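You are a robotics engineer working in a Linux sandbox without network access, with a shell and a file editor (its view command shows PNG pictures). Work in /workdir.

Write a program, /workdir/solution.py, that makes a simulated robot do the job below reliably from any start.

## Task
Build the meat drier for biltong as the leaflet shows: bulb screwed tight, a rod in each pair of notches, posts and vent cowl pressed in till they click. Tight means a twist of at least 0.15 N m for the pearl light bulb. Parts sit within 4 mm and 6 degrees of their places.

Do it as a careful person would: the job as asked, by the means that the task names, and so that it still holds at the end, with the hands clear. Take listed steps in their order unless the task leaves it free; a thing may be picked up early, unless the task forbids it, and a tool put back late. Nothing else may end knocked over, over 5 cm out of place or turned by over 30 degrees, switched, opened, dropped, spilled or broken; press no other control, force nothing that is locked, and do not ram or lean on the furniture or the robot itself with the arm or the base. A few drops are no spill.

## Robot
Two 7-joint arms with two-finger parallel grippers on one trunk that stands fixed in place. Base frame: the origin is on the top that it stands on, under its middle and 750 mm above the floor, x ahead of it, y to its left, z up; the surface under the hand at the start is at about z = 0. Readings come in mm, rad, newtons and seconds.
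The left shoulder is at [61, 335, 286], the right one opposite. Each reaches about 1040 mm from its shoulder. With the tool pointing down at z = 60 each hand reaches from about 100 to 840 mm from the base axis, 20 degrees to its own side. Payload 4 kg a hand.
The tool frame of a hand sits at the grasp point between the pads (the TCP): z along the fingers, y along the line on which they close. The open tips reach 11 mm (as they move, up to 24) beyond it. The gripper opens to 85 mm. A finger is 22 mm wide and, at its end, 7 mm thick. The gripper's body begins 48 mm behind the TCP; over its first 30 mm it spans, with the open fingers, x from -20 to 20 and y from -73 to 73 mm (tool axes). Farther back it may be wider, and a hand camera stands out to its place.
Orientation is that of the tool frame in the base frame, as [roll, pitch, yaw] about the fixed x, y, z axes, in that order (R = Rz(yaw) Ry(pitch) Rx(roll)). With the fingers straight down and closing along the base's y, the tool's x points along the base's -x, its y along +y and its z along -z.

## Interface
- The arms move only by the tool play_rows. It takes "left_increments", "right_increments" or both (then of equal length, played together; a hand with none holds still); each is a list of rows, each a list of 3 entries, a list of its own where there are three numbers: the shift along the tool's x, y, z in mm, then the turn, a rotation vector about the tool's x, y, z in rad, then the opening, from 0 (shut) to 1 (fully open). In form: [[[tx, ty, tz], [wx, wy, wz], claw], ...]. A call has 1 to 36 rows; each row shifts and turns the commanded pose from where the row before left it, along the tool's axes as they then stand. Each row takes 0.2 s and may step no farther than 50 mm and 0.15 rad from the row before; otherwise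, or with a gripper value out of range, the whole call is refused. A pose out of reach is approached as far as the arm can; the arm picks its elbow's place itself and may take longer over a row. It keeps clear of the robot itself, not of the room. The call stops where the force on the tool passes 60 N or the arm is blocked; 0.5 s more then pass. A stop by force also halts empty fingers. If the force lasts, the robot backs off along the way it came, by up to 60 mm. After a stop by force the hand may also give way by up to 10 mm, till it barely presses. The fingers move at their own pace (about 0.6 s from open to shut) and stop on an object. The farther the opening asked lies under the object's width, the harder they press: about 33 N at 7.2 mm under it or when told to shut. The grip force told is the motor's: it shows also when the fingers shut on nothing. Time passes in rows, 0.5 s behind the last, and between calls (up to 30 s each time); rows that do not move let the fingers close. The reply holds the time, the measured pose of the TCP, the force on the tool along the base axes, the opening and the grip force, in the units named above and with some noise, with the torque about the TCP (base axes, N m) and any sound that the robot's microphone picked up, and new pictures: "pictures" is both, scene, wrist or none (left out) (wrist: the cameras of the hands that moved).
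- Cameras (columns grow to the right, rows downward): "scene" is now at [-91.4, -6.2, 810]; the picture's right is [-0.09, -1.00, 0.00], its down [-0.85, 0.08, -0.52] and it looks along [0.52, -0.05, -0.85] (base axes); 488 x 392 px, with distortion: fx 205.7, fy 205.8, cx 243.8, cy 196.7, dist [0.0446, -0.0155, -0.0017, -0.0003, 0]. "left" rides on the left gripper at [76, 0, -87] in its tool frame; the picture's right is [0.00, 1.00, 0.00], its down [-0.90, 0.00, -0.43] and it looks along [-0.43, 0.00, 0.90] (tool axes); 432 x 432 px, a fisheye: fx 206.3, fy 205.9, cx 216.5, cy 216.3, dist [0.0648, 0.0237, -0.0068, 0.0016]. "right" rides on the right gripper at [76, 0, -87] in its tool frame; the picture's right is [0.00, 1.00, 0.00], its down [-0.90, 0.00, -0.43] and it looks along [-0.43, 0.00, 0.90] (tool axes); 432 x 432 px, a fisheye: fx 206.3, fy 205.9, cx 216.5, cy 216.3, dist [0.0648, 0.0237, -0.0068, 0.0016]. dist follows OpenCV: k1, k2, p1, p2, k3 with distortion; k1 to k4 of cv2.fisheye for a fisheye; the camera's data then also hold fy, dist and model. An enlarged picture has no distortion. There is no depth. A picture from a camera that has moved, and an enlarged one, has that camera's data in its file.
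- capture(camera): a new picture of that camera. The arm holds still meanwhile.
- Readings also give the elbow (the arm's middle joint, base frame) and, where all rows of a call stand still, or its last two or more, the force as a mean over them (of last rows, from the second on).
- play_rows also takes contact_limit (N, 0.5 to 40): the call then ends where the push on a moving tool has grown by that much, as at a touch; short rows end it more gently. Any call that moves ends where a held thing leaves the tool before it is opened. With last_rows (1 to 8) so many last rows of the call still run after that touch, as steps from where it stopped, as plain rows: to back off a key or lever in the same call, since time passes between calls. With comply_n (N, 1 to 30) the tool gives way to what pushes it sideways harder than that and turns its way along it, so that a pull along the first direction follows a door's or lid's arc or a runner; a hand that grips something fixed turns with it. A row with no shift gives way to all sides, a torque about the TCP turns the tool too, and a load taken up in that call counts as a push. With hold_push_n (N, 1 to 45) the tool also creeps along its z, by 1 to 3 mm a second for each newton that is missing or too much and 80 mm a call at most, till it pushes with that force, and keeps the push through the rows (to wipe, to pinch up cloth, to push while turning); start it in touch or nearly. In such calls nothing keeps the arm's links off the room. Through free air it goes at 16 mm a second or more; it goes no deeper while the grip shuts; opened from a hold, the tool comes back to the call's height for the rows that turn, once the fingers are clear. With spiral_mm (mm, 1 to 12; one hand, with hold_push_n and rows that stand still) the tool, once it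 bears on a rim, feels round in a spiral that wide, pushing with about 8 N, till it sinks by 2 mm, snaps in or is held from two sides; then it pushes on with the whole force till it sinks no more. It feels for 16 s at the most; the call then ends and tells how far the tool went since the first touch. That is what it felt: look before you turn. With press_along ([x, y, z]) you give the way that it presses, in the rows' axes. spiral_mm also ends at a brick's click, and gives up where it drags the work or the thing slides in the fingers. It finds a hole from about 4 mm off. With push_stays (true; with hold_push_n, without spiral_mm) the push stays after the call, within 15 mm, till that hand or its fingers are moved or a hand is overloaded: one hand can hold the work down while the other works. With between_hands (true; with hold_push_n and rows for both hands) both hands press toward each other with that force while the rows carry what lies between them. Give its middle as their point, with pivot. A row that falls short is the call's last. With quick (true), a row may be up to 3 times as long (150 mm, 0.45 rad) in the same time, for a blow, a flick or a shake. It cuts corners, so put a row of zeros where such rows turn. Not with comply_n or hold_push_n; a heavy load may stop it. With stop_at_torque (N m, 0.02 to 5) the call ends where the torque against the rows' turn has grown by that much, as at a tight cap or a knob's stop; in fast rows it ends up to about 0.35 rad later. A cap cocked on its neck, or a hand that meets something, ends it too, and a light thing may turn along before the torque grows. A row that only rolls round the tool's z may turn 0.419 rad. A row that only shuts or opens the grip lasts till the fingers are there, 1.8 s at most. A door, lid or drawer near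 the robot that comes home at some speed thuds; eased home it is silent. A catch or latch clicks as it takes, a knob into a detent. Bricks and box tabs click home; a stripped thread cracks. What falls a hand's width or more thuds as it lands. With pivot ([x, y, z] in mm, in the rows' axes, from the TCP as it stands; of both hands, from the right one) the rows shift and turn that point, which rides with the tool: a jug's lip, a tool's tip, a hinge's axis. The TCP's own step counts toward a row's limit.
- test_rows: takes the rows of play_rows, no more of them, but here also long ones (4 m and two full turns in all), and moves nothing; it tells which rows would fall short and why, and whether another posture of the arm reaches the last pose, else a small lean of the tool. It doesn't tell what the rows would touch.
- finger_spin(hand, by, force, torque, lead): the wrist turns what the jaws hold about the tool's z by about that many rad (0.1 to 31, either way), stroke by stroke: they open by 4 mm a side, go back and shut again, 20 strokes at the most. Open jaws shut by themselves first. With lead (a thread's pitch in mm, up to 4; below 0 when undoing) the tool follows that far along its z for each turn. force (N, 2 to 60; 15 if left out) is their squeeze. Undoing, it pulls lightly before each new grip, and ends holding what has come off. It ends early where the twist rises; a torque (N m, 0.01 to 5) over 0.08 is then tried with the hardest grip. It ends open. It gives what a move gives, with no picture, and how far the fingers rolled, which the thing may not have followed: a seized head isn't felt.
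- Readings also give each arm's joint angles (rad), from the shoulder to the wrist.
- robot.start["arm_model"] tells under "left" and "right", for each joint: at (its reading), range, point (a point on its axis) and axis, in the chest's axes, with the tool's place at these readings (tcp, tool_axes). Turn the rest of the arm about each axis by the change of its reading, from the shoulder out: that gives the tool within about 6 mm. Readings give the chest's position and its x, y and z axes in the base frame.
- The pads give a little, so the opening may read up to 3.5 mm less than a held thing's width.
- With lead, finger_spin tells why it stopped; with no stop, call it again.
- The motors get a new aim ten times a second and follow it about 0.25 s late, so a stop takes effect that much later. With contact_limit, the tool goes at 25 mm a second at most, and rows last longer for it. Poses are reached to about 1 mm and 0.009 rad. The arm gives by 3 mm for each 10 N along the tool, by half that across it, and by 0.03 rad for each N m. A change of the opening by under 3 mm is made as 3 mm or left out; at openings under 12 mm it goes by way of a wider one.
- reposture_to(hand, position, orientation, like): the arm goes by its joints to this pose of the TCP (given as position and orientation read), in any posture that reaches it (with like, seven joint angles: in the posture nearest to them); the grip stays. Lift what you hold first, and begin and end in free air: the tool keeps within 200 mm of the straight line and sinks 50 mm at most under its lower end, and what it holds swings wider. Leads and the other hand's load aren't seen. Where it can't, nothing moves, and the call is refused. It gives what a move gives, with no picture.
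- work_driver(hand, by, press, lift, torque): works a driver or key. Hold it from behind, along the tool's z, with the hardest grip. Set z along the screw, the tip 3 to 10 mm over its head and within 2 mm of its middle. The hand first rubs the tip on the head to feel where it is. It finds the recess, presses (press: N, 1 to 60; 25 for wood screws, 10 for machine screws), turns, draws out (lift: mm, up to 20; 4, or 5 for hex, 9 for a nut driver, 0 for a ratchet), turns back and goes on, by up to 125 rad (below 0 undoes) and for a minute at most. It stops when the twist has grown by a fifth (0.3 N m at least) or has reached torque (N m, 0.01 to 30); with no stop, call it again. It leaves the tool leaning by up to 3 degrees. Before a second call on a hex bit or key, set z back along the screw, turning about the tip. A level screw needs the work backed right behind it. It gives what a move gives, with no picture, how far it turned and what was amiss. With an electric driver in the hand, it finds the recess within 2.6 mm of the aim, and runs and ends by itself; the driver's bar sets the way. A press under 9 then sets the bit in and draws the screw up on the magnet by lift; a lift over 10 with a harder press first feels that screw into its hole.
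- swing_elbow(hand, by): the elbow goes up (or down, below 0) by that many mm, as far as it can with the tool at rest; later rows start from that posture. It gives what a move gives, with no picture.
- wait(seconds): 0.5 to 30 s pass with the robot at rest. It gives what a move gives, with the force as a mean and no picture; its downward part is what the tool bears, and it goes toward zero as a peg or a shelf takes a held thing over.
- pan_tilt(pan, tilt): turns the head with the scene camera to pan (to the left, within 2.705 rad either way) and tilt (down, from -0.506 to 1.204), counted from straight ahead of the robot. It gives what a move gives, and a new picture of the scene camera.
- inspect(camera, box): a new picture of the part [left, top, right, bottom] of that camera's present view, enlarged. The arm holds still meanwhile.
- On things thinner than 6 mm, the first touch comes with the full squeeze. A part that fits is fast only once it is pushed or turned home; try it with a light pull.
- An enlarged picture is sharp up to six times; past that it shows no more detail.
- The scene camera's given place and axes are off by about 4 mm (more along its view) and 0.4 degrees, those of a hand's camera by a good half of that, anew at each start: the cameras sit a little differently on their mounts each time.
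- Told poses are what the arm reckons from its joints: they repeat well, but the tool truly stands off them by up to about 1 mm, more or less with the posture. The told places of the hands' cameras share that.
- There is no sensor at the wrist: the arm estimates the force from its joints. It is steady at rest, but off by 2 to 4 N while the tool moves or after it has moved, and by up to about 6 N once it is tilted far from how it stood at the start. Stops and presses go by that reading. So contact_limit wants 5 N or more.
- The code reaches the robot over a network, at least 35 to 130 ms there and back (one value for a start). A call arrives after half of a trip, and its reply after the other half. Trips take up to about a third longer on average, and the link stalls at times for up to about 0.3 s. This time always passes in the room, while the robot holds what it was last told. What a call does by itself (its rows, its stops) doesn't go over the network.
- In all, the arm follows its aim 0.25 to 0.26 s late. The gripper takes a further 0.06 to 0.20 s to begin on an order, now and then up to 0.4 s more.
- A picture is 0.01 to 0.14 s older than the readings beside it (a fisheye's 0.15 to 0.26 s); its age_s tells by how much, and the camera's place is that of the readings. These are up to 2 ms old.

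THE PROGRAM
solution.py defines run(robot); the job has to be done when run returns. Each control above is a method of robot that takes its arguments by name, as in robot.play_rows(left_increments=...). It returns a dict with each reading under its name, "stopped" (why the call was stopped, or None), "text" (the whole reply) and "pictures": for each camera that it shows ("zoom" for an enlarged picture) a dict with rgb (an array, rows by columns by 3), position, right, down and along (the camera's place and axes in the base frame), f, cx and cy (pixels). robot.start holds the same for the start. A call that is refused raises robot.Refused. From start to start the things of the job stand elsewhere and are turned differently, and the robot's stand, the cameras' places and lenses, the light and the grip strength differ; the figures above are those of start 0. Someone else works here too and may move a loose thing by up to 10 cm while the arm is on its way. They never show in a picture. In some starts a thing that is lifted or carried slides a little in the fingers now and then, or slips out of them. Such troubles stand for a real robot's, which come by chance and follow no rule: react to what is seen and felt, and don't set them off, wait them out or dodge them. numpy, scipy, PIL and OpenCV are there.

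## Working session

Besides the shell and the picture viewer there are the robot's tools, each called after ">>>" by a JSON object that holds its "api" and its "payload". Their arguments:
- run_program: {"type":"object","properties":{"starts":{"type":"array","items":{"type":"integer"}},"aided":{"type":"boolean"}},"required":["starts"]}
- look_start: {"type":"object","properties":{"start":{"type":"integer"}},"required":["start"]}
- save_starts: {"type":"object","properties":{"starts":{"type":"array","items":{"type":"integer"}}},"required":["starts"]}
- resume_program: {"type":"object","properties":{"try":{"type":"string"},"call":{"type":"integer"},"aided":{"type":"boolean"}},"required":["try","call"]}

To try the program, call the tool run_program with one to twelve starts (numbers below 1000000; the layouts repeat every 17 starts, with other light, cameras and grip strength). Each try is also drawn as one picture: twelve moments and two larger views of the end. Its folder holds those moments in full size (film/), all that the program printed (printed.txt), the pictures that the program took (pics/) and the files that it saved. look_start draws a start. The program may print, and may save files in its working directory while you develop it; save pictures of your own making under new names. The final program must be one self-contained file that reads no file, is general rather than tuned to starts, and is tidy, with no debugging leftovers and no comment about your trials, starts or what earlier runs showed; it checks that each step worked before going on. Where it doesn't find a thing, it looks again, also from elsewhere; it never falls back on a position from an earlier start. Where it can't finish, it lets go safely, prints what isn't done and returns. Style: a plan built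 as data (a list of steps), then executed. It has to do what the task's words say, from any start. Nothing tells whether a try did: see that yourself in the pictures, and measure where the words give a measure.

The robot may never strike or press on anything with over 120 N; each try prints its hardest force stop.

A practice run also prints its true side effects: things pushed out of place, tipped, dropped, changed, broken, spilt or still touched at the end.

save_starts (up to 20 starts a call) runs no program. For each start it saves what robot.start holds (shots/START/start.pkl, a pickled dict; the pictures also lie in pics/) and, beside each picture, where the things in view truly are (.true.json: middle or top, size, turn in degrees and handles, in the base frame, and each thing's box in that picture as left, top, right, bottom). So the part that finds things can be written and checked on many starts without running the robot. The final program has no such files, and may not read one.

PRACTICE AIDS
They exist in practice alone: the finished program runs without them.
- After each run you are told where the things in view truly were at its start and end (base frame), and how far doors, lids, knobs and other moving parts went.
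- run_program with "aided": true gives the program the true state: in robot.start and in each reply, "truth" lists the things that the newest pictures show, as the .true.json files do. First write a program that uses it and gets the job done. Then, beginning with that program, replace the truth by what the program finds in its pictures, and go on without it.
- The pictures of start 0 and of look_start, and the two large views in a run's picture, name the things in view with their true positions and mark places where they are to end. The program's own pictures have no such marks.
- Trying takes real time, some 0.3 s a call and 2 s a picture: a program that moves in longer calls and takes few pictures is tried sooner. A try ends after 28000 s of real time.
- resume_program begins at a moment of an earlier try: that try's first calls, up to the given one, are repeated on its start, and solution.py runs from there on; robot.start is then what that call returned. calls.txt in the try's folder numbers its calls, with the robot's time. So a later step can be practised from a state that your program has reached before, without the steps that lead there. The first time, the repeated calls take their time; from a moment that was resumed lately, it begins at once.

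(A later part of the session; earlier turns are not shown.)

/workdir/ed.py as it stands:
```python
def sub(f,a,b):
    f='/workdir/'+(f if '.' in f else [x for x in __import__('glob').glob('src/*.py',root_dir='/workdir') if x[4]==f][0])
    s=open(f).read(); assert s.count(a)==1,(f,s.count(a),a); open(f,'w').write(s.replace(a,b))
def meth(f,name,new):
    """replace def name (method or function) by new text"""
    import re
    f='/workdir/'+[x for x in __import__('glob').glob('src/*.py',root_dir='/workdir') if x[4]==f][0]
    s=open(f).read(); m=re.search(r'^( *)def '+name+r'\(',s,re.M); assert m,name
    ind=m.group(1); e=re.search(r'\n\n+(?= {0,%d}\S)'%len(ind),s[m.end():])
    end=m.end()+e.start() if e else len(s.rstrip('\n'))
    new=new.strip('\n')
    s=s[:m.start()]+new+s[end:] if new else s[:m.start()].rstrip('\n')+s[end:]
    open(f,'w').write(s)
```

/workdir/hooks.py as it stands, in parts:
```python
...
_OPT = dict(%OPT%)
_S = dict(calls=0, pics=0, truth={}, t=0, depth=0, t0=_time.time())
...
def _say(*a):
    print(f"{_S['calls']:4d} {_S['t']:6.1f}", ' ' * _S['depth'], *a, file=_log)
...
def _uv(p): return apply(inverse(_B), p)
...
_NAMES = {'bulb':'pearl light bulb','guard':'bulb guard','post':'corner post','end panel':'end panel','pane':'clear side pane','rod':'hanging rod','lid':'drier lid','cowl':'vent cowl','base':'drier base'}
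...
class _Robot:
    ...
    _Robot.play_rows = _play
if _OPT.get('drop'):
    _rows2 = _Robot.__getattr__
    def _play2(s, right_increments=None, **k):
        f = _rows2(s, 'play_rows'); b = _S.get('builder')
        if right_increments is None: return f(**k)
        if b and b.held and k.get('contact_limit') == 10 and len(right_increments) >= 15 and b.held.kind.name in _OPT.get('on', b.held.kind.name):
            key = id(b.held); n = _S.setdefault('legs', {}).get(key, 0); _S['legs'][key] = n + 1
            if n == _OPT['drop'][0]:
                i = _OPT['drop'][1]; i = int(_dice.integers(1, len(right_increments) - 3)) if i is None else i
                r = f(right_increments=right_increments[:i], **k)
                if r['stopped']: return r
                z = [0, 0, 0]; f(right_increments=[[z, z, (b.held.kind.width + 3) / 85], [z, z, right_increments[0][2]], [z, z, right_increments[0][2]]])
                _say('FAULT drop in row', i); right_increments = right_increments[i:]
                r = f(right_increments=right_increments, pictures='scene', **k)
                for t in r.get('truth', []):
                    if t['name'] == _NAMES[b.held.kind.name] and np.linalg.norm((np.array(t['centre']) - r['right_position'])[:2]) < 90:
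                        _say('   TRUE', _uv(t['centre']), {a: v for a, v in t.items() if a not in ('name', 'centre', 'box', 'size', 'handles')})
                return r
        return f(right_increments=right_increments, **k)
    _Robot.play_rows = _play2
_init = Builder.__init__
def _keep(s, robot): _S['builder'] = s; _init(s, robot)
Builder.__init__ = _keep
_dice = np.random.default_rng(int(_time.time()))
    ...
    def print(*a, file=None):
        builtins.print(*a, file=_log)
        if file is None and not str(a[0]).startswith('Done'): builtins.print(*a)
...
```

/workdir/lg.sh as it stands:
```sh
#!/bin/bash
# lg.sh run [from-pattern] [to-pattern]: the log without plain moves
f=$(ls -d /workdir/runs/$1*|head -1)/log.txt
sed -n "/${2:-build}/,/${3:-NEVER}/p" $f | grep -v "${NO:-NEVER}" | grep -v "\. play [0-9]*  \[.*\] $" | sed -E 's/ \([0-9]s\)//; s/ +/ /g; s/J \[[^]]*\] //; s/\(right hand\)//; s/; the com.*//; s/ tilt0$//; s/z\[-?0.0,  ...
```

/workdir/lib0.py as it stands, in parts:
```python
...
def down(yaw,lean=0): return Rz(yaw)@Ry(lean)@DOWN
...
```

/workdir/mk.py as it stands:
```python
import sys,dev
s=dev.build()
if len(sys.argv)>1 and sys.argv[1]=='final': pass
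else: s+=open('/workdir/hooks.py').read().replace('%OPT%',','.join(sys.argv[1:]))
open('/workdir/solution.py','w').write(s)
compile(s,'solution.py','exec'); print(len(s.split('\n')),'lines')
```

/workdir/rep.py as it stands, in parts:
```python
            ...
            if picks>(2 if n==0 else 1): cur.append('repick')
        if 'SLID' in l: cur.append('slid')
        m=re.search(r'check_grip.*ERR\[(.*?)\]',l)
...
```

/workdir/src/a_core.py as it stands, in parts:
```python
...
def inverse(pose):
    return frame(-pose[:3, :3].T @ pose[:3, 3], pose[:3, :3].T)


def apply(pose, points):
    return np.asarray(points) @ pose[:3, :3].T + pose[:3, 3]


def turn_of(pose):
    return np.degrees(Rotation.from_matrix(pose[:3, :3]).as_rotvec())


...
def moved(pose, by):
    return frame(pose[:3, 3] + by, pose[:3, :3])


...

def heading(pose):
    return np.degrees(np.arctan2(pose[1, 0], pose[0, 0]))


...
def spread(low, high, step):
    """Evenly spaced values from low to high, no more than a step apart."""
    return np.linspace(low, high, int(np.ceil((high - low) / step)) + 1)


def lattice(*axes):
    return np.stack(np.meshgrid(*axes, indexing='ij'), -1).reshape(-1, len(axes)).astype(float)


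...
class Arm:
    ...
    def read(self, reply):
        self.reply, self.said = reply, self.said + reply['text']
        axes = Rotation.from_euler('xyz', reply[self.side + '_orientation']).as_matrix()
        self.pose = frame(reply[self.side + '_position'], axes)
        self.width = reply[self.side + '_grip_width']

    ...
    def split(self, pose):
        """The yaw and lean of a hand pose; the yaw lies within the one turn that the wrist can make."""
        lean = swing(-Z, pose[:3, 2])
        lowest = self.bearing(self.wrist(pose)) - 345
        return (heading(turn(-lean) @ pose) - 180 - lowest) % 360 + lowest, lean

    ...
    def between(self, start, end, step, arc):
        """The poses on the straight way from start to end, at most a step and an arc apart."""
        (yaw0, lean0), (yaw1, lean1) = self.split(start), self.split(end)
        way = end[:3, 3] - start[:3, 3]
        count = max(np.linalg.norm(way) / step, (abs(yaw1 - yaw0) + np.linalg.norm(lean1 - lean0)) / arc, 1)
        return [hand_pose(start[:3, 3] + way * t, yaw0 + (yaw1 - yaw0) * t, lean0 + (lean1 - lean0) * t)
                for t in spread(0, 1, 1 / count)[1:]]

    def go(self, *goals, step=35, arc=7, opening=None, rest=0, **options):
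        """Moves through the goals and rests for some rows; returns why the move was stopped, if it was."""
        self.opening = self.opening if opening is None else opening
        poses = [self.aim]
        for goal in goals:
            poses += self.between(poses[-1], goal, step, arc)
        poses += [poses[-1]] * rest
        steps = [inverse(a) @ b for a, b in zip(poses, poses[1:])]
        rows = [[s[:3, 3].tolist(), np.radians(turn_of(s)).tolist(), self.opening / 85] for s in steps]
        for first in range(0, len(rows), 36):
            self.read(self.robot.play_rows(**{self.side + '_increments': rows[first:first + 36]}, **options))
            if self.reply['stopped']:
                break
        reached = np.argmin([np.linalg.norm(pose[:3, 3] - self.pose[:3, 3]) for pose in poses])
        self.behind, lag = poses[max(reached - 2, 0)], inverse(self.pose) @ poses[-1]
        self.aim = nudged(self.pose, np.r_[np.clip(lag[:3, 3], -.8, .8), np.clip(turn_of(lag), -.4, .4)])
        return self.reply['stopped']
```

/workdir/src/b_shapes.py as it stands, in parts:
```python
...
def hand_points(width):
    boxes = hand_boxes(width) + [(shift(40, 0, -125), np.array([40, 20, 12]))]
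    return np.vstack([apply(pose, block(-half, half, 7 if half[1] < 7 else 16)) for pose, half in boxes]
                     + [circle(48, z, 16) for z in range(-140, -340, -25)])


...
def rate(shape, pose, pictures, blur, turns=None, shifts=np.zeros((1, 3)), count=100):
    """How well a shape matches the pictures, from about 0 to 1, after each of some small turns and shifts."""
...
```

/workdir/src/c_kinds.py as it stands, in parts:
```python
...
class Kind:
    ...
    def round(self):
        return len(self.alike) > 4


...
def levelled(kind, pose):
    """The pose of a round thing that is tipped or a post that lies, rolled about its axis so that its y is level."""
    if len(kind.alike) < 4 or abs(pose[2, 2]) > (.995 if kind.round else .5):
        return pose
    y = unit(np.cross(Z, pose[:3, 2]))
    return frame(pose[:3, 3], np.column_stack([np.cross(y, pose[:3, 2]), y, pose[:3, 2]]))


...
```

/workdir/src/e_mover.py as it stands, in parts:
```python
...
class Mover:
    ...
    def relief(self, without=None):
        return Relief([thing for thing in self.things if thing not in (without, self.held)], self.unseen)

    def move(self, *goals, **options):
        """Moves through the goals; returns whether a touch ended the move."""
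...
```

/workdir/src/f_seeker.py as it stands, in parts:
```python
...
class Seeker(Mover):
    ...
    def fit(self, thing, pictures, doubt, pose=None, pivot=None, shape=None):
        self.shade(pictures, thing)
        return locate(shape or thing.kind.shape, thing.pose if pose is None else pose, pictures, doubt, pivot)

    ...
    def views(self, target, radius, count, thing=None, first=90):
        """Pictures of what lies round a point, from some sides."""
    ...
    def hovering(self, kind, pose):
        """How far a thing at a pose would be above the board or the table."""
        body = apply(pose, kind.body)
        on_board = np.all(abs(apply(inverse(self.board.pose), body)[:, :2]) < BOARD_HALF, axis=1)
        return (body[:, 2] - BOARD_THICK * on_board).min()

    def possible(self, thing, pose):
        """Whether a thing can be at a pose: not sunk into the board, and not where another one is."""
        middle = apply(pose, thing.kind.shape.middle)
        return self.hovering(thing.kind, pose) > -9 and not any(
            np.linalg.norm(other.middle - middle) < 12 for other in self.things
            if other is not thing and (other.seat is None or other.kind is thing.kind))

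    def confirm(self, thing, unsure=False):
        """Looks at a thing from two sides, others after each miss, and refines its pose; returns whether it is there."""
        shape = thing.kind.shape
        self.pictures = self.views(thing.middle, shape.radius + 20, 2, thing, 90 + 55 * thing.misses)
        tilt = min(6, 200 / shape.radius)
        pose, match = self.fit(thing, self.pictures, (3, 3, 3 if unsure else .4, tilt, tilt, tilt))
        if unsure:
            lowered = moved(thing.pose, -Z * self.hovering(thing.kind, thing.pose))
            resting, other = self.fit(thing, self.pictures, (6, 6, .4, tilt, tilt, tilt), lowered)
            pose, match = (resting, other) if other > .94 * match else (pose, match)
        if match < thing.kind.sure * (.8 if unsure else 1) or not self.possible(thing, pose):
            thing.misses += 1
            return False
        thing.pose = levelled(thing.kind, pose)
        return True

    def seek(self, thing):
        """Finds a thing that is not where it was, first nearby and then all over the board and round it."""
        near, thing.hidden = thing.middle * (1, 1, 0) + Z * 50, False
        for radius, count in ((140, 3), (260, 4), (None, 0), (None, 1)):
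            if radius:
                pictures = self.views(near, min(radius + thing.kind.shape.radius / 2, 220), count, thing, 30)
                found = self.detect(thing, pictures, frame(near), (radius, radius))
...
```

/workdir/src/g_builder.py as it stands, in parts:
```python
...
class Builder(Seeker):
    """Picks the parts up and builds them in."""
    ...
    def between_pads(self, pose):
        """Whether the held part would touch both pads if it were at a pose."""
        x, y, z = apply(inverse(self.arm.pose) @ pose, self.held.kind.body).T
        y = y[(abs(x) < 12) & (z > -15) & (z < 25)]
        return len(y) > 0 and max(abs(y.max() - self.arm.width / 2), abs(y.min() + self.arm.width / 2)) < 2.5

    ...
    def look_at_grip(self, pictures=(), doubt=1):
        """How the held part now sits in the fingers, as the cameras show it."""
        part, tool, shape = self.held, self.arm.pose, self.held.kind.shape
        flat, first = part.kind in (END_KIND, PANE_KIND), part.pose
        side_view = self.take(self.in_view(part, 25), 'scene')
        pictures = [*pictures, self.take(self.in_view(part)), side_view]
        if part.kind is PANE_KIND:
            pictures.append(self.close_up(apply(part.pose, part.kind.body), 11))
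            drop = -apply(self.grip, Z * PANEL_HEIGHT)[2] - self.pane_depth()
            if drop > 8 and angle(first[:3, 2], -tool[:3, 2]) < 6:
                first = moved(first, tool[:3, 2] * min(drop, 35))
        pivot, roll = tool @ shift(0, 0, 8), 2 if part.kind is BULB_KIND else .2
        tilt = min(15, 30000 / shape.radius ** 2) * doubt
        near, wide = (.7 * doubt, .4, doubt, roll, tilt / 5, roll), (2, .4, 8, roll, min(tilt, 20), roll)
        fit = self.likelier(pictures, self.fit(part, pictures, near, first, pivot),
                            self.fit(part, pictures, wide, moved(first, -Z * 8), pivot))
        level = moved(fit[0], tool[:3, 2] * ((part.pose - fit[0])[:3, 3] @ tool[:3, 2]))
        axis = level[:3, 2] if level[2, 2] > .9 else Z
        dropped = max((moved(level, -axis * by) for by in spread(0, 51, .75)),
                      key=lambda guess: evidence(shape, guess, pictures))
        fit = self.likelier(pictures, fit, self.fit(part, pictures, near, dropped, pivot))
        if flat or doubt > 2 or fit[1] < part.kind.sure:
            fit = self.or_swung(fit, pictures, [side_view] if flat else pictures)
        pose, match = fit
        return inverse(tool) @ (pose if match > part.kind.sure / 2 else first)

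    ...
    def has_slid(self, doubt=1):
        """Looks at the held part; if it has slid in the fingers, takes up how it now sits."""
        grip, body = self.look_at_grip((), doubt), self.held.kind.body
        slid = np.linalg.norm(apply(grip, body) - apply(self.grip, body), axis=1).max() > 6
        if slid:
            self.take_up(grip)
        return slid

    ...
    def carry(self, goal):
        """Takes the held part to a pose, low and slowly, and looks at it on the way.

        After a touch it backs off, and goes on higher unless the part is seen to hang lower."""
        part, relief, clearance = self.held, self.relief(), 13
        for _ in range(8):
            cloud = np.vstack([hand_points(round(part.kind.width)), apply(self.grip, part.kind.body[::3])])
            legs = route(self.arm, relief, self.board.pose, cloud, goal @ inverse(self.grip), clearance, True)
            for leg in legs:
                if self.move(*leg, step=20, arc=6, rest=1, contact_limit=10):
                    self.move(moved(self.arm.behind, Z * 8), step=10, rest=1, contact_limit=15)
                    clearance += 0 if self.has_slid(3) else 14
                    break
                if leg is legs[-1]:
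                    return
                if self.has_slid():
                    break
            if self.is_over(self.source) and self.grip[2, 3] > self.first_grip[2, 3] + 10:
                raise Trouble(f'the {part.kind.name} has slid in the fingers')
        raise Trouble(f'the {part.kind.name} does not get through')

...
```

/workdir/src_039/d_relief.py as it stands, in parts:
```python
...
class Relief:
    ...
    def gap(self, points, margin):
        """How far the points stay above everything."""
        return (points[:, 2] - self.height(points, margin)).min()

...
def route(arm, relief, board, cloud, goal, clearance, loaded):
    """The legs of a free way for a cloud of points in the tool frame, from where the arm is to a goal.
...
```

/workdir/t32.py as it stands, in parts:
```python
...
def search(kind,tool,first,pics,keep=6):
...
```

```bash
cd /workdir; cp -r src src_049; python3 - <<'E'
from ed import *
sub('a','''def heading(pose):''','''def apart(a, b):
    """How far two poses are apart, with a degree counted as 1.5 mm."""
    return np.linalg.norm(a[:3, 3] - b[:3, 3]) + 1.5 * np.linalg.norm(turn_of(inverse(a) @ b))


def heading(pose):''')
sub('a','''        reached = np.argmin([np.linalg.norm(pose[:3, 3] - self.pose[:3, 3]) for pose in poses])
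        self.behind, lag = poses[max(reached - 2, 0)], inverse(self.pose) @ poses[-1]
''','''        gaps, lag = [apart(pose, self.pose) for pose in poses], inverse(self.pose) @ poses[-1]
        self.behind = poses[next((index for index in range(np.argmin(gaps), 0, -1) if gaps[index] > 30), 0)]
''')
open('src/d_relief.py','a').write('''

def stretches(arm, relief, load, legs):
    """Legs cut into stretches, short ones where a load (points in the tool frame) would catch if it had slid down."""
    found, poses = [], [arm.aim]
    for leg in legs:
        poses, begin = poses[-1:], 0
        for goal in leg:
            poses += arm.between(poses[-1], goal, 10, 6) if apart(poses[-1], goal) > .1 else []
        floors = np.array([pose[2, 3] - relief.gap(apply(pose, load), 2) for pose in poses])
        for end in range(len(poses)):
            run = floors[begin:end + 1]
            if end - begin > 2 and (run - np.minimum.accumulate(run)).max() > 4:
                found.append(poses[begin + 1:end])
                begin = end - 1
        found.append(poses[begin + 1:])
    return [stretch for stretch in found if stretch]
''')
sub('g','''            cloud = np.vstack([hand_points(round(part.kind.width)), apply(self.grip, part.kind.body[::3])])
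            legs = route(self.arm, relief, self.board.pose, cloud, goal @ inverse(self.grip), clearance, True)
            for leg in legs:
                if self.move(*leg, step=20, arc=6, rest=1, contact_limit=10):
                    self.move(moved(self.arm.behind, Z * 8), step=10, rest=1, contact_limit=15)
                    clearance += 0 if self.has_slid(3) else 14
                    break
                if leg is legs[-1]:
                    return
                if self.has_slid():
                    break
''','''            load = apply(self.grip, part.kind.body[::3])
            cloud = np.vstack([hand_points(round(part.kind.width)), load])
            legs = route(self.arm, relief, self.board.pose, cloud, goal @ inverse(self.grip), clearance, True)
            way = stretches(self.arm, relief, load, legs)
            while way:
                if self.move(*way.pop(0), rest=1, contact_limit=10):
                    self.move(moved(self.arm.behind, Z * 8), step=10, rest=1, contact_limit=15)
                    clearance += 0 if self.has_slid(3) else 14
                    break
                if way and self.has_slid():
                    break
            else:
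                return
''')
sub('g','''        return inverse(tool) @ (pose if match > part.kind.sure / 2 else first)''',
'''        return inverse(tool) @ (pose if match > part.kind.sure / 2 and self.between_pads(pose) else first)''')
meth('f','confirm','''
    def confirm(self, thing, unsure=False):
        """Looks at a thing from two sides, others after a miss, and refines its pose; returns whether it is there."""
        kind, shape = thing.kind, thing.kind.shape
        self.pictures = self.views(thing.middle, shape.radius + 20, 2, thing, 90 + 55 * thing.misses)
        tilts = [min(6, 200 / shape.radius)] * 3
        pose, match = self.fit(thing, self.pictures, (3, 3, 3 if unsure else .4, *tilts))
        if unsure:
            lowered = moved(thing.pose, -Z * self.hovering(kind, thing.pose))
            resting, other = self.fit(thing, self.pictures, (6, 6, .4, *tilts), lowered)
            pose, match = (resting, other) if other > .94 * match else (pose, match)
        if match < kind.sure + .1:
            shifts = lattice(spread(-30, 30, 2), spread(-30, 30, 2), [0])
            guess = moved(thing.pose, shifts[rate(shape, thing.pose, self.pictures, 1.5, shifts=shifts).argmax()])
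            beside, other = self.fit(thing, self.pictures, (2, 2, .4, *tilts), guess)
            pose, match = (beside, other) if other > match + .1 and self.possible(thing, beside) else (pose, match)
        if match < kind.sure * (.8 if unsure else 1) or not self.possible(thing, pose):
            thing.misses += 1
            return False
        thing.pose = levelled(kind, pose)
        return True
''')
# fault injection: at a random row of the whole carry
s=open('hooks.py').read()
a=s.index("if _OPT.get('drop'):"); b=s.index("_init = Builder.__init__")
s=s[:a]+'''if _OPT.get('drop'):
    _rows2 = _Robot.__getattr__
    def _play2(s, right_increments=None, **k):
        f = _rows2(s, 'play_rows'); b = _S.get('builder')
        if right_increments is None: return f(**k)
        if b and b.held and k.get('contact_limit') == 10 and b.held.kind.name in _OPT.get('on', b.held.kind.name):
            left = _S.setdefault('legs', {}); key = id(b.held); n = len(right_increments) - 1
            i = left.setdefault(key, int(_dice.integers(*_OPT['drop']))); left[key] -= n
            if 0 <= i < n and b.hovering(b.held.kind, b.held.pose) < 70:
                if i:
                    r = f(right_increments=right_increments[:i], **k)
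                    if r['stopped']: return r
                z = [0, 0, 0]; f(right_increments=[[z, z, (b.held.kind.width + 3) / 85], [z, z, right_increments[0][2]], [z, z, right_increments[0][2]]])
                _say('FAULT drop in row', i); right_increments = right_increments[i:]
                r = f(right_increments=right_increments, pictures='scene', **k)
                for t in r.get('truth', []):
                    if t['name'] == _NAMES[b.held.kind.name] and np.linalg.norm((np.array(t['centre']) - r['right_position'])[:2]) < 90:
                        _say('   TRUE', _uv(t['centre']), {a: v for a, v in t.items() if a not in ('name', 'centre', 'box', 'size', 'handles')})
                return r
        return f(right_increments=right_increments, **k)
    _Robot.play_rows = _play2
'''+s[b:]
open('hooks.py','w').write(s)
sub('rep.py',"        if 'SLID' in l:","        if 'FAULT' in l: cur.append('FAULT')\n        if 'SLID' in l:")
E
grep -n "= 6 " runs/049_start115/log.txt | head -1 | cut -c1-80; python3 mk.py "resume='/workdir/runs/049_start115/state06.pkl'" until=10 "drop=(3,30)"
```

```text
448: 268  576.4  > build ==================== 6 slide in end panel 1 real 507s
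1966 lines
```

>>> {"api": "resume_program", "payload": {"try": "049_start115", "call": 268, "aided": true}}

```text
start 115: the program ran to its end; ended at 985 s after 286 calls; force stops 0; side effects: none; picture: runs/050_start115/film.png
truly, at the start (base frame, mm): bulb guard middle [613.0, -406.0, 59.0], turned 142.0 degrees; end panel middle [285.0, 19.0, 111.0], turned 135.0 degrees; clear side pane middle [203.0, 101.0, 111.0], turned 135.0 degrees; end panel middle [246.0, 58.0, 111.0], turned 135.0 degrees; clear side pane middle [161.0, 143.0, 111.0], turned 135.0 degrees; hanging rod middle [527.0, -52.0, 28.0], turned 135.0 degrees; hanging rod middle [557.0, -22.0, 28.0], turned 135.0 degrees; hanging rod middle [587.0, 7.0, 28.0], turned 135.0 degrees; drier lid middle [704.0, -259.0, 29.0], turned -28.0 degrees; pearl light bulb middle [527.0, -314.0, 47.0], turned 135.0 degrees; corner post middle [410.0, 156.0, 121.0], turned 135.0 degrees; corner post middle [370.0, 195.0, 121.0], turned 135.0 degrees; corner post middle [331.0, 235.0, 121.0], turned 135.0 degrees; corner post middle [291.0, 274.0, 121.0], turned 135.0 degrees; vent cowl middle [767.0, -463.0, 16.0], turned -57.0 degrees; meat drier leaflet middle [430.0, -464.0, 133.0], turned 127.0 degrees
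truly, at the end (base frame, mm): bulb guard middle [439.0, -140.0, 87.0], turned 143.0 degrees; end panel middle [375.0, -77.0, 139.0], turned 135.0 degrees; clear side pane middle [396.0, -183.0, 139.0], turned 45.0 degrees; end panel middle [503.0, -205.0, 139.0], turned 135.0 degrees; clear side pane middle [480.0, -98.0, 139.0], turned 45.0 degrees; hanging rod middle [527.0, -52.0, 28.0], turned 135.0 degrees; hanging rod middle [557.0, -22.0, 28.0], turned 135.0 degrees; hanging rod middle [587.0, 7.0, 28.0], turned 135.0 degrees; drier lid middle [704.0, -259.0, 29.0], turned -28.0 degrees; pearl light bulb middle [439.0, -141.0, 83.0], turned 139.0 degrees; corner post middle [545.0, -162.0, 131.0], turned 135.0 degrees; corner post middle [460.0, -247.0, 131.0], turned 135.0 degrees; corner post middle [417.0, -35.0, 131.0], turned 135.0 degrees; corner post middle [333.0, -120.0, 131.0], turned 135.0 degrees; vent cowl middle [767.0, -463.0, 16.0], turned -57.0 degrees; drier base middle [439.0, -141.0, 40.0], turned 135.0 degrees
real 658s cpu 84s calls 554 pics 158 mem 203
```

```bash
cd /workdir; r=$(ls runs | tail -1); python3 rep.py $r 900; for n in 6 7 8 9; do ./lg.sh $r "= $n " "DONE" | grep -c check_grip; done; NO="fit #\|pane_depth" ./lg.sh $r "= 9 " "DONE" | head -60
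```

```text
050_start115 done 10 6:FAULT | 7:FAULT,slid | 8:FAULT,slid,slid,E[-2,-2,-8],slid | 9:FAULT,slid,slid,E[0,-1,5],E[0,-1,5],E[-1,-2,4],E[0,-1,4]
5
12
12
12
464 > build ==================== 9 slide in clear pane 2 real 535s
468 < choose [0.6, 0.0, 0.0, 0.0]
468 > pick 
472 . play 2 {'cl': 20} [393.6 58.8 246.7] w18.0 F [1, 1, -1] 
475 . play 12 {'cl': 10} [395.5 60. 176.6] w18.0 F [1, -2, -2] 
476 > bring 
477 . play 4 {'cl': 10} [395.6 60.1 205.7] w2.9 F [0, 1, -1] 
481 < look_at_grip check_grip grip [ -0.4 0.3 163.8] [-0.1 -0. -0.1] ERR[-0. -1. 0.9] tilt2
482 . play 6 {'cl': 10} [378.5 31. 205.5] w2.9 F [-1, -1, -2] 
486 < look_at_grip check_grip grip [ -0. 0. 165.5] [0. 0.1 0. ] ERR[-0.7 -1.4 -1. ] tilt2
487 . play 3 {'cl': 10} [378.4 30.7 206. ] w2.9 F [-1, 0, -2] 
491 < look_at_grip check_grip grip [ -0.1 -0.1 164.8] [0.1 0.1 0.2] ERR[ 0.2 -1.3 0.2] tilt2
492 . play 2 {'cl': 10} [378.8 31. 205.3] w2.9 F [-1, 1, -2] 
493 FAULT drop in row 2
494 . play 3 {'pictures': 'scene', 'cl': 10} [378.9 31.3 206.1] w2.9 F [1, 1, 2] 
494 TRUE [383. 32.4 111. ] {'yaw': 101.0, 'tilt': 2, 'foot_top_z': [12.0, 210.0]}
498 < look_at_grip check_grip SLID grip [ -0.8 -1.4 196.9] [ 0.3 -0.1 0. ] ERR[-0.5 -1.2 -2.7] tilt2
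499 . play 5 {'cl': 10} [378.7 31.1 237.6] w2.9 F [1, 0, -2] 
503 < look_at_grip check_grip grip [ -0.7 -0.6 194.9] [0.2 0.2 0.2] ERR[-0. -1.7 -0.2] tilt1
504 . play 3 {'cl': 10} [365.2 17.9 237.5] w2.9 F [0, 0, -1] 
508 < look_at_grip check_grip grip [ -1. -0.7 195. ] [0.2 0.4 0. ] ERR[ 0.2 -0.9 -0.4] tilt1
509 . play 36 {'cl': 10} [225.1 -52.5 249. ] w2.9 F [1, -1, -2] 
513 < look_at_grip check_grip SLID grip [ -0.2 -1.6 190. ] [0.4 0.9 0.2] ERR[-0.2 -1.4 5. ] tilt1
514 . play 7 {'cl': 10} [193.7 -58.1 235.2] w2.9 F [-1, 2, -2] 
518 < look_at_grip check_grip grip [ -2.9 -1.4 190.9] [0.4 0.1 0.1] ERR[ 0.7 -1.2 3.3] tilt1
519 . play 3 {'cl': 10} [180. -63.8 234.6] w2.9 F [-1, 1, 0] 
523 < look_at_grip check_grip grip [ 0.3 -1.6 189.9] [0.4 0.9 0.2] ERR[-0.5 -1.3 4.7] tilt1
524 . play 28 {'cl': 10} [ -3. -29.5 239. ] w2.9 F [0, 0, -1] 
528 < look_at_grip check_grip grip [ 0.5 -1.5 189.8] [0.4 1. 0.1] ERR[-0.7 -1.7 4.2] tilt1
534 < look_at_grip check_grip grip [ 0.8 -0.9 190.6] [0.2 1.1 0.1] ERR[-0.5 -0.6 4.2] tilt4
535 > insert 
541 < look_at_grip check_grip grip [ 1.2 -1.6 192.1] [ 0.4 1.3 -0.1] ERR[-1.4 -1. 2.5]
542 . play 2 {'cl': 20} [ -4.1 4.7 439. ] w2.9 F [0, 1, -2] 
544 . play 9 {'cl': 7} [ -2.9 4.5 415.3] w2.9 F [0, 0, -1] 
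545 . play 21 {'cl': 15} [ -4.2 4. 246.5] w2.9 F [-1, -2, 0] 
546 . play 9 {'cl': 9} [ -3.1 4.1 234.6] w2.9 F [-2, -1, 1] stopped in row 7 : TOUCH
547 . play 4 {'hold_push_n': 10, 'press_along': [0.01899885685396731, -0.010590543619972375, 0.9997634139255526]} [ -3. 4. 234.4] w2.9 F [-5, -2, 9] 
547 < insert height 2.0
547 > release 
553 < standing 0.4
553 < build DONE slide in clear pane 2 miss [-0.5 -0.1 0.4] tilt 0.1 (25s)
```

```bash
cd /workdir; cat > t39.py <<'E'
import glob,re,numpy as np,collections
for d in sorted(glob.glob('runs/0[234]*')):
    try: L=open(d+'/log.txt').read()
    except: continue
    if 'FAULT' in L or L.count('> build')<12: continue
    out=[];n=-1;last=None;t0=0
    for l in L.split('\n'):
        m=re.search(r'=+ (\d+) ',l)
        if m: n=int(m.group(1))
        if '> pick' in l: last=None
        if '> bring' in l: t0=float(l.split()[1])
        m=re.search(r'grip \[(.*?)\]',l)
        if m and 'check_grip' in l:
            g=np.array(m.group(1).split(),float)
            if 'SLID' in l and (last is None or abs(np.linalg.norm(g)-np.linalg.norm(last))>10): out.append(f"{n}:slid")
            last=g
        if 'slipped out' in l: out.append(f'{n}:out')
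    print(d[5:],' '.join(out),end=' | ')
E
python3 t39.py
```

```text
021_start2 4:slid 6:slid 9:slid 10:slid 11:slid 12:slid | 022_start5 3:slid | 026_start10 0:slid 4:slid 7:slid 7:slid | 026_start4 0:slid | 026_start5 14:slid | 030_start1 3:slid 6:slid | 030_start11  | 030_start6 3:slid 9:slid | 030_start9  | 031_start34  | 031_start36  | 031_start37  | 031_start38  | 031_start41 0:slid 2:slid 4:slid 5:slid | 031_start46  | 031_start48 7:slid 9:slid 14:out | 031_start49  | 031_start8  | 036_start39 1:slid | 036_start44 0:slid | 036_start47  | 036_start50 6:slid | 036_start51 0:slid | 036_start58 0:slid | 039_start53  | 039_start54  | 039_start55 4:slid 5:slid | 039_start57  | 039_start58  | 039_start60 5:slid | 039_start63  | 039_start66 4:slid 12:out | 040_start101  | 040_start102 0:slid | 040_start104  | 040_start106  | 040_start107 3:slid | 047_start103  | 047_start105  | 047_start108 6:slid | 047_start110 9:slid | 047_start111  | 047_start112 14:out | 047_start113  | 
```

```bash
cd /workdir; python3 mk.py "drop=(3,30)"
```

```text
1966 lines
```

>>> {"api": "run_program", "payload": {"starts": [117,118,119,120,121,122], "aided": true}}

```text
start 117: the program ran to its end; ended at 1189 s after 742 calls; force stops 0; side effects: none; picture: runs/051_start117/film.png
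truly, at the start (base frame, mm): bulb guard middle [587.0, -359.0, 59.0], turned 55.0 degrees; end panel middle [285.0, 19.0, 111.0], turned 135.0 degrees; clear side pane middle [203.0, 101.0, 111.0], turned 135.0 degrees; end panel middle [246.0, 58.0, 111.0], turned 135.0 degrees; clear side pane middle [161.0, 143.0, 111.0], turned 135.0 degrees; hanging rod middle [527.0, -52.0, 28.0], turned 135.0 degrees; hanging rod middle [557.0, -22.0, 28.0], turned 135.0 degrees; hanging rod middle [587.0, 7.0, 28.0], turned 135.0 degrees; drier lid middle [757.0, -226.0, 29.0], turned -36.0 degrees; pearl light bulb middle [654.0, -438.0, 31.0], turned -154.0 degrees; corner post middle [410.0, 156.0, 121.0], turned 135.0 degrees; corner post middle [370.0, 195.0, 121.0], turned 135.0 degrees; corner post middle [331.0, 235.0, 121.0], turned 135.0 degrees; corner post middle [291.0, 274.0, 121.0], turned 135.0 degrees; vent cowl middle [752.0, -473.0, 22.0], turned 139.0 degrees; meat drier leaflet middle [418.0, -460.0, 133.0], turned 131.0 degrees
truly, at the end (base frame, mm): bulb guard middle [439.0, -140.0, 87.0], turned 54.0 degrees; end panel middle [374.0, -76.0, 139.0], turned 135.0 degrees; clear side pane middle [395.0, -182.0, 139.0], turned -135.0 degrees; end panel middle [502.0, -204.0, 139.0], turned 135.0 degrees; clear side pane middle [480.0, -98.0, 139.0], turned -135.0 degrees; hanging rod middle [538.0, -85.0, 16.0], turned 126.0 degrees; hanging rod middle [557.0, -22.0, 28.0], turned 135.0 degrees; hanging rod middle [587.0, 7.0, 28.0], turned 135.0 degrees; drier lid middle [757.0, -226.0, 29.0], turned -36.0 degrees; pearl light bulb middle [438.0, -141.0, 83.0], turned -104.0 degrees; corner post middle [544.0, -162.0, 131.0], turned 135.0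 degrees; corner post middle [459.0, -247.0, 131.0], turned 135.0 degrees; corner post middle [417.0, -35.0, 131.0], turned 135.0 degrees; corner post middle [332.0, -119.0, 131.0], turned 135.0 degrees; vent cowl middle [752.0, -473.0, 22.0], turned 139.0 degrees; drier board middle [484.0, -95.0, 18.0], turned 135.0 degrees
lay rod 1 in its notches: the hand has no room at the rod
lay rod 1 in its notches: the hand has no room at the rod
lay rod 1 in its notches: the hand has no room at the rod
lay rod 1 in its notches: the hand has no room at the rod
lay rod 1 in its notches: the hand has no room at the rod
lay rod 1 in its notches: the hand has no room at the rod
lay rod 1 in its notches: the hand has no room at the rod
lay rod 1 in its notches: the hand has no room at the rod
lay rod 1 in its notches: the fingers did not close on the rod
Stopped, because the rod could not be built in. Not done: lay rod 1 in its notches; lay rod 2 in its notches; lay rod 3 in its notches; set the lid on the posts; press in the vent cowl
real 1038s cpu 229s calls 742 pics 375 mem 289

start 118: the program ran to its end; ended at 457 s after 259 calls; force stops 0; side effects: none; picture: runs/051_start118/film.png
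truly, at the start (base frame, mm): bulb guard middle [634.0, -362.0, 59.0], turned 68.0 degrees; end panel middle [285.0, 19.0, 111.0], turned 135.0 degrees; clear side pane middle [203.0, 101.0, 111.0], turned 135.0 degrees; end panel middle [246.0, 58.0, 111.0], turned 135.0 degrees; clear side pane middle [161.0, 143.0, 111.0], turned 135.0 degrees; hanging rod middle [527.0, -52.0, 28.0], turned 135.0 degrees; hanging rod middle [557.0, -22.0, 28.0], turned 135.0 degrees; hanging rod middle [587.0, 7.0, 28.0], turned 135.0 degrees; drier lid middle [732.0, -272.0, 29.0], turned 135.0 degrees; pearl light bulb middle [529.0, -257.0, 31.0], turned 97.0 degrees; corner post middle [410.0, 156.0, 121.0], turned 135.0 degrees; corner post middle [370.0, 195.0, 121.0], turned 135.0 degrees; corner post middle [331.0, 235.0, 121.0], turned 135.0 degrees; corner post middle [291.0, 274.0, 121.0], turned 135.0 degrees; vent cowl middle [694.0, -467.0, 28.0], turned 151.0 degrees; drier base middle [438.0, -141.0, 40.0], turned 135.0 degrees
truly, at the end (base frame, mm): bulb guard middle [609.0, -308.0, 59.0], turned 66.0 degrees; end panel middle [285.0, 19.0, 111.0], turned 135.0 degrees; clear side pane middle [203.0, 101.0, 111.0], turned 135.0 degrees; end panel middle [246.0, 58.0, 111.0], turned 135.0 degrees; clear side pane middle [161.0, 143.0, 111.0], turned 135.0 degrees; hanging rod middle [527.0, -52.0, 28.0], turned 135.0 degrees; hanging rod middle [557.0, -22.0, 28.0], turned 135.0 degrees; hanging rod middle [587.0, 7.0, 28.0], turned 135.0 degrees; drier lid middle [758.0, -284.0, 29.0], turned 135.0 degrees; pearl light bulb middle [533.0, -234.0, 31.0], turned 130.0 degrees; corner post middle [410.0, 156.0, 121.0], turned 135.0 degrees; corner post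 middle [370.0, 195.0, 121.0], turned 135.0 degrees; corner post middle [331.0, 235.0, 121.0], turned 135.0 degrees; corner post middle [291.0, 274.0, 121.0], turned 135.0 degrees; vent cowl middle [694.0, -467.0, 28.0], turned 151.0 degrees; meat drier leaflet middle [467.0, -480.0, 133.0], turned 136.0 degrees
screw in the bulb: the bulb slipped out of the fingers
screw in the bulb: the lid slipped out of the fingers
screw in the bulb: the lid slipped out of the fingers
screw in the bulb: the lid does not show where it was
screw in the bulb: the fingers did not close on the lid
screw in the bulb: the lid does not show where it was
screw in the bulb: the fingers did not close on the lid
Stopped, because the bulb could not be built in. Not done: screw in the bulb; set the guard over the bulb; press in post 1; press in post 2; press in post 3; press in post 4; slide in end panel 1; slide in end panel 2; slide in clear pane 1; slide in clear pane 2; lay rod 1 in its notches; lay rod 2 in its notches; lay rod 3 in its notches; set the lid on the posts; press in the vent cowl
real 448s cpu 114s calls 259 pics 109 mem 287

start 119: the program ran to its end; ended at 422 s after 188 calls; force stops 0; side effects: none; picture: runs/051_start119/film.png
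truly, at the start (base frame, mm): bulb guard middle [598.0, -371.0, 59.0], turned 135.0 degrees; end panel middle [285.0, 19.0, 111.0], turned 135.0 degrees; clear side pane middle [203.0, 101.0, 111.0], turned 135.0 degrees; end panel middle [246.0, 58.0, 111.0], turned 135.0 degrees; clear side pane middle [161.0, 143.0, 111.0], turned 135.0 degrees; hanging rod middle [527.0, -52.0, 28.0], turned 135.0 degrees; hanging rod middle [557.0, -22.0, 28.0], turned 135.0 degrees; hanging rod middle [587.0, 7.0, 28.0], turned 135.0 degrees; drier lid middle [775.0, -280.0, 29.0], turned 153.0 degrees; pearl light bulb middle [527.0, -314.0, 47.0], turned 135.0 degrees; corner post middle [410.0, 156.0, 121.0], turned 135.0 degrees; corner post middle [370.0, 195.0, 121.0], turned 135.0 degrees; corner post middle [331.0, 235.0, 121.0], turned 135.0 degrees; corner post middle [291.0, 274.0, 121.0], turned 135.0 degrees; vent cowl middle [699.0, -482.0, 28.0], turned 77.0 degrees; meat drier leaflet middle [421.0, -469.0, 133.0], turned 127.0 degrees
truly, at the end (base frame, mm): bulb guard middle [570.0, -267.0, 41.0], turned 45.0 degrees; end panel middle [285.0, 19.0, 111.0], turned 135.0 degrees; clear side pane middle [203.0, 101.0, 111.0], turned 135.0 degrees; end panel middle [246.0, 58.0, 111.0], turned 135.0 degrees; clear side pane middle [161.0, 143.0, 111.0], turned 135.0 degrees; hanging rod middle [527.0, -52.0, 28.0], turned 135.0 degrees; hanging rod middle [557.0, -22.0, 28.0], turned 135.0 degrees; hanging rod middle [587.0, 7.0, 28.0], turned 135.0 degrees; drier lid middle [775.0, -280.0, 29.0], turned 153.0 degrees; pearl light bulb middle [439.0, -141.0, 83.0], turned 135.0 degrees; corner post middle [410.0, 156.0, 121.0], turned 135.0 degrees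; corner post middle [370.0, 195.0, 121.0], turned 135.0 degrees; corner post middle [331.0, 235.0, 121.0], turned 135.0 degrees; corner post middle [291.0, 274.0, 121.0], turned 135.0 degrees; vent cowl middle [699.0, -482.0, 28.0], turned 77.0 degrees; meat drier leaflet middle [421.0, -469.0, 133.0], turned 127.0 degrees
set the guard over the bulb: the guard slipped out of the fingers
set the guard over the bulb: the hand has no room at the guard
set the guard over the bulb: the hand has no room at the guard
set the guard over the bulb: the hand has no room at the guard
set the guard over the bulb: the hand has no room at the guard
set the guard over the bulb: the hand has no room at the guard
set the guard over the bulb: the hand has no room at the guard
set the guard over the bulb: the hand has no room at the guard
set the guard over the bulb: the hand has no room at the guard
Stopped, because the guard could not be built in. Not done: set the guard over the bulb; press in post 1; press in post 2; press in post 3; press in post 4; slide in end panel 1; slide in end panel 2; slide in clear pane 1; slide in clear pane 2; lay rod 1 in its notches; lay rod 2 in its notches; lay rod 3 in its notches; set the lid on the posts; press in the vent cowl
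real 423s cpu 108s calls 188 pics 88 mem 288

start 120: the program ran to its end; ended at 1638 s after 997 calls; force stops 0; side effects: none; picture: runs/051_start120/film.png
truly, at the start (base frame, mm): bulb guard middle [598.0, -371.0, 59.0], turned 135.0 degrees; end panel middle [285.0, 19.0, 111.0], turned 135.0 degrees; clear side pane middle [203.0, 101.0, 111.0], turned 135.0 degrees; end panel middle [246.0, 58.0, 111.0], turned 135.0 degrees; clear side pane middle [161.0, 143.0, 111.0], turned 135.0 degrees; hanging rod middle [527.0, -52.0, 28.0], turned 135.0 degrees; hanging rod middle [557.0, -22.0, 28.0], turned 135.0 degrees; hanging rod middle [587.0, 7.0, 28.0], turned 135.0 degrees; drier lid middle [752.0, -273.0, 29.0], turned -47.0 degrees; pearl light bulb middle [582.0, -287.0, 31.0], turned 22.0 degrees; corner post middle [410.0, 156.0, 121.0], turned 135.0 degrees; corner post middle [370.0, 195.0, 121.0], turned 135.0 degrees; corner post middle [331.0, 235.0, 121.0], turned 135.0 degrees; corner post middle [291.0, 274.0, 121.0], turned 135.0 degrees; vent cowl middle [668.0, -442.0, 28.0], turned 135.0 degrees; drier base middle [438.0, -141.0, 40.0], turned 135.0 degrees
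truly, at the end (base frame, mm): bulb guard middle [439.0, -141.0, 87.0], turned 128.0 degrees; end panel middle [376.0, -75.0, 139.0], turned 134.0 degrees; clear side pane middle [395.0, -182.0, 139.0], turned -136.0 degrees; end panel middle [502.0, -204.0, 139.0], turned 134.0 degrees; clear side pane middle [482.0, -98.0, 139.0], turned -135.0 degrees; hanging rod middle [462.0, -118.0, 218.0], turned 135.0 degrees; hanging rod middle [440.0, -140.0, 218.0], turned 134.0 degrees; hanging rod middle [417.0, -161.0, 218.0], turned 134.0 degrees; drier lid middle [440.0, -141.0, 248.0], turned -46.0 degrees; pearl light bulb middle [439.0, -140.0, 83.0], turned 2.0 degrees; corner post middle [544.0, -163.0, 131.0], turned 134.0 degrees; corner post middle [459.0, -247.0, 131.0], turned 134.0 degrees; corner post middle [418.0, -34.0, 131.0], turned 135.0 degrees; corner post middle [333.0, -118.0, 131.0], turned 135.0 degrees; vent cowl middle [440.0, -141.0, 270.0], turned 127.0 degrees; meat drier leaflet middle [430.0, -483.0, 133.0], turned 130.0 degrees
screw in the bulb: the bulb slipped out of the fingers
set the guard over the bulb: the guard slipped out of the fingers
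lay rod 1 in its notches: the rod slipped out of the fingers
lay rod 1 in its notches: the hand has no room at the rod
lay rod 3 in its notches: the rod slipped out of the fingers
press in the vent cowl: the cowl slipped out of the fingers
real 1344s cpu 254s calls 997 pics 470 mem 289

start 121: the program ran to its end; ended at 398 s after 240 calls; force stops 0; side effects: none; picture: runs/051_start121/film.png
truly, at the start (base frame, mm): bulb guard middle [598.0, -371.0, 59.0], turned 135.0 degrees; end panel middle [285.0, 19.0, 111.0], turned 135.0 degrees; clear side pane middle [203.0, 101.0, 111.0], turned 135.0 degrees; end panel middle [246.0, 58.0, 111.0], turned 135.0 degrees; clear side pane middle [161.0, 143.0, 111.0], turned 135.0 degrees; hanging rod middle [527.0, -52.0, 28.0], turned 135.0 degrees; hanging rod middle [557.0, -22.0, 28.0], turned 135.0 degrees; hanging rod middle [587.0, 7.0, 28.0], turned 135.0 degrees; drier lid middle [741.0, -201.0, 29.0], turned 122.0 degrees; pearl light bulb middle [541.0, -279.0, 32.0], turned -64.0 degrees; corner post middle [410.0, 156.0, 121.0], turned 135.0 degrees; corner post middle [370.0, 195.0, 121.0], turned 135.0 degrees; corner post middle [331.0, 235.0, 121.0], turned 135.0 degrees; corner post middle [291.0, 274.0, 121.0], turned 135.0 degrees; vent cowl middle [687.0, -403.0, 28.0], turned -109.0 degrees; drier board middle [484.0, -95.0, 18.0], turned 135.0 degrees
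truly, at the end (base frame, mm): bulb guard middle [598.0, -371.0, 59.0], turned 135.0 degrees; end panel middle [285.0, 19.0, 111.0], turned 135.0 degrees; clear side pane middle [203.0, 101.0, 111.0], turned 135.0 degrees; end panel middle [246.0, 58.0, 111.0], turned 135.0 degrees; clear side pane middle [161.0, 143.0, 111.0], turned 135.0 degrees; hanging rod middle [527.0, -52.0, 28.0], turned 135.0 degrees; hanging rod middle [557.0, -22.0, 28.0], turned 135.0 degrees; hanging rod middle [587.0, 7.0, 28.0], turned 135.0 degrees; drier lid middle [741.0, -201.0, 29.0], turned 122.0 degrees; pearl light bulb middle [436.0, -152.0, 84.0], turned -24.0 degrees; corner post middle [410.0, 156.0, 121.0], turned 135.0 degrees; corner post middle [370.0, 195.0, 121.0], turned 135.0 degrees; corner post middle [331.0, 235.0, 121.0], turned 135.0 degrees; corner post middle [291.0, 274.0, 121.0], turned 135.0 degrees; vent cowl middle [687.0, -403.0, 28.0], turned -109.0 degrees; drier base middle [438.0, -141.0, 40.0], turned 135.0 degrees
screw in the bulb: the bulb slipped out of the fingers
screw in the bulb: the fingers met something on their way to the bulb
screw in the bulb: the bulb does not show where it was
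screw in the bulb: the fingers met something on their way to the bulb
screw in the bulb: the fingers met something on their way to the bulb
Stopped, because the bulb could not be built in. Not done: screw in the bulb; set the guard over the bulb; press in post 1; press in post 2; press in post 3; press in post 4; slide in end panel 1; slide in end panel 2; slide in clear pane 1; slide in clear pane 2; lay rod 1 in its notches; lay rod 2 in its notches; lay rod 3 in its notches; set the lid on the posts; press in the vent cowl
real 424s cpu 117s calls 240 pics 98 mem 287

start 122: the program ran to its end; ended at 1647 s after 1060 calls; force stops 0; side effects: none; picture: runs/051_start122/film.png
truly, at the start (base frame, mm): bulb guard middle [659.0, -379.0, 59.0], turned -135.0 degrees; end panel middle [285.0, 19.0, 111.0], turned 135.0 degrees; clear side pane middle [203.0, 101.0, 111.0], turned 135.0 degrees; end panel middle [246.0, 58.0, 111.0], turned 135.0 degrees; clear side pane middle [161.0, 143.0, 111.0], turned 135.0 degrees; hanging rod middle [527.0, -52.0, 28.0], turned 135.0 degrees; hanging rod middle [557.0, -22.0, 28.0], turned 135.0 degrees; hanging rod middle [587.0, 7.0, 28.0], turned 135.0 degrees; drier lid middle [780.0, -245.0, 29.0], turned -57.0 degrees; pearl light bulb middle [305.0, -260.0, 19.0], turned -146.0 degrees; corner post middle [410.0, 156.0, 121.0], turned 135.0 degrees; corner post middle [370.0, 195.0, 121.0], turned 135.0 degrees; corner post middle [331.0, 235.0, 121.0], turned 135.0 degrees; corner post middle [291.0, 274.0, 121.0], turned 135.0 degrees; vent cowl middle [698.0, -464.0, 28.0], turned 55.0 degrees; meat drier leaflet middle [471.0, -463.0, 133.0], turned 135.0 degrees
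truly, at the end (base frame, mm): bulb guard middle [438.0, -141.0, 87.0], turned -141.0 degrees; end panel middle [374.0, -78.0, 139.0], turned 135.0 degrees; clear side pane middle [396.0, -184.0, 139.0], turned 45.0 degrees; end panel middle [503.0, -204.0, 139.0], turned 135.0 degrees; clear side pane middle [481.0, -100.0, 139.0], turned 45.0 degrees; hanging rod middle [460.0, -118.0, 218.0], turned 135.0 degrees; hanging rod middle [439.0, -140.0, 218.0], turned 135.0 degrees; hanging rod middle [418.0, -164.0, 218.0], turned 135.0 degrees; drier lid middle [438.0, -141.0, 248.0], turned -45.0 degrees; pearl light bulb middle [438.0, -141.0, 83.0], turned -106.0 degrees; corner post middle [545.0, -162.0, 131.0], turned 135.0 degrees; corner post middle [460.0, -247.0, 131.0], turned 135.0 degrees; corner post middle [417.0, -35.0, 131.0], turned 135.0 degrees; corner post middle [332.0, -120.0, 131.0], turned 135.0 degrees; vent cowl middle [438.0, -141.0, 270.0], turned 60.0 degrees; meat drier leaflet middle [471.0, -463.0, 133.0], turned 135.0 degrees
screw in the bulb: the bulb slipped out of the fingers
slide in end panel 1: the end panel has slid in the fingers
lay rod 1 in its notches: the rod slipped out of the fingers
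lay rod 1 in its notches: the hand has no room at the rod
lay rod 3 in its notches: the rod slipped out of the fingers
set the lid on the posts: the lid slipped out of the fingers
press in the vent cowl: the cowl slipped out of the fingers
real 1408s cpu 283s calls 1059 pics 510 mem 287
```

```bash
cd /workdir; r=$(ls runs | tail -1 | cut -c1-3); python3 rep.py $r 2000 | sed 's/FAULT/F/g; s/slipped out of the fingers/out/g; s/has slid in the fingers/slid/g' | cut -c1-900
```

```text
051_start117 done 10 0:F,slid | 1:F | 2:MOVED rod,F,E[-9,0,41],MOVED rod,slid | 3:F,slid | 4:F,slid | 5:F,slid | 6:F,slid | 7:F | 8:F,slid | 9:F,slid | 10:seek,aside,"the hand has no room at the rod",aside,"the hand has no room at the rod",aside,"the hand has no room at the rod",aside,"the hand has no room at the rod",aside,"the hand has no room at the rod",aside,"the hand has no room at the rod",aside,"the hand has no room at the rod",aside,"the hand has no room at the rod","the fingers did not close on the rod",Stopped, because the rod could not be built in. Not done: la,reach
051_start118 done 0 0:F,"the bulb out",seek,aside,aside,MOVED bulb,aside,aside,repick,F,"the lid out",aside,seek,aside,repick,aside,aside,repick,"the lid out",aside,aside,repick,"the lid does not show where it was",aside,aside,repick,"the fingers did not close on the lid",MOVED guard,aside,aside,repick,"the lid does not show where it was",aside,aside,repick,"the fingers did not close on the lid",Stopped, because the bulb could not be built in. Not done: s,reach
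051_start119 done 1 0:slid,F,slid | 1:F,"the guard out",seek,aside,"the hand has no room at the guard",aside,"the hand has no room at the guard",aside,"the hand has no room at the guard",aside,"the hand has no room at the guard",aside,"the hand has no room at the guard",aside,"the hand has no room at the guard",aside,"the hand has no room at the guard",aside,"the hand has no room at the guard",Stopped, because the guard could not be built in. Not done: 
051_start120 done 15 0:F,"the bulb out",seek,repick | 1:F,"the guard out",repick | 2:F,slid | 3:F,slid | 4:F,slid | 5:reach,F,touch,slid | 6:F,slid | 7:F,slid | 8:F,slid | 9:F,slid | 10:F,"the rod out",reach,aside,"the hand has no room at the rod",reach,repick | 12:F,"the rod out",reach,repick | 13:F | 14:F,"the cowl out",repick
051_start121 done 0 0:F,"the bulb out",E[4,0,1],E[4,0,0],E[3,0,0],E[4,0,1],E[4,-1,0],slid,again,E[1,-3,3],again,slid,E[6,-7,2],again,repick,slid,E[7,-5,-10],repick,E[8,-8,-10],repick,touch,"the fingers met something on their way to the bulb",repick,"the bulb does not show where it was",repick,touch,"the fingers met something on their way to the bulb",repick,E[6,-9,-9],repick,touch,"the fingers met something on their way to the bulb",Stopped, because the bulb could not be built in. Not done: s
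051_start122 done 15 0:F,"the bulb out",repick | 1:F,slid | 2:F,slid | 3:F,slid | 4:F,touch,slid | 5:F,slid | 6:F,touch,slid,E[2,1,7],"the end panel slid",slid,repick | 7:F,slid | 8:F,slid,E[-5,-6,2],E[-6,-6,2],E[-5,-6,2],slid | 9:F,slid | 10:thud,F,"the rod out",reach,aside,"the hand has no room at the rod",reach,repick | 12:F,"the rod out",repick,slid | 13:F,"the lid out",repick,E[-2,1,-9],E[-1,1,-9],E[-1,0,-8],E[-1,0,-8],E[1,0,-7],E[-2,1,-8],E[-1,0,-9] | 14:F,"the cowl out",repick
```

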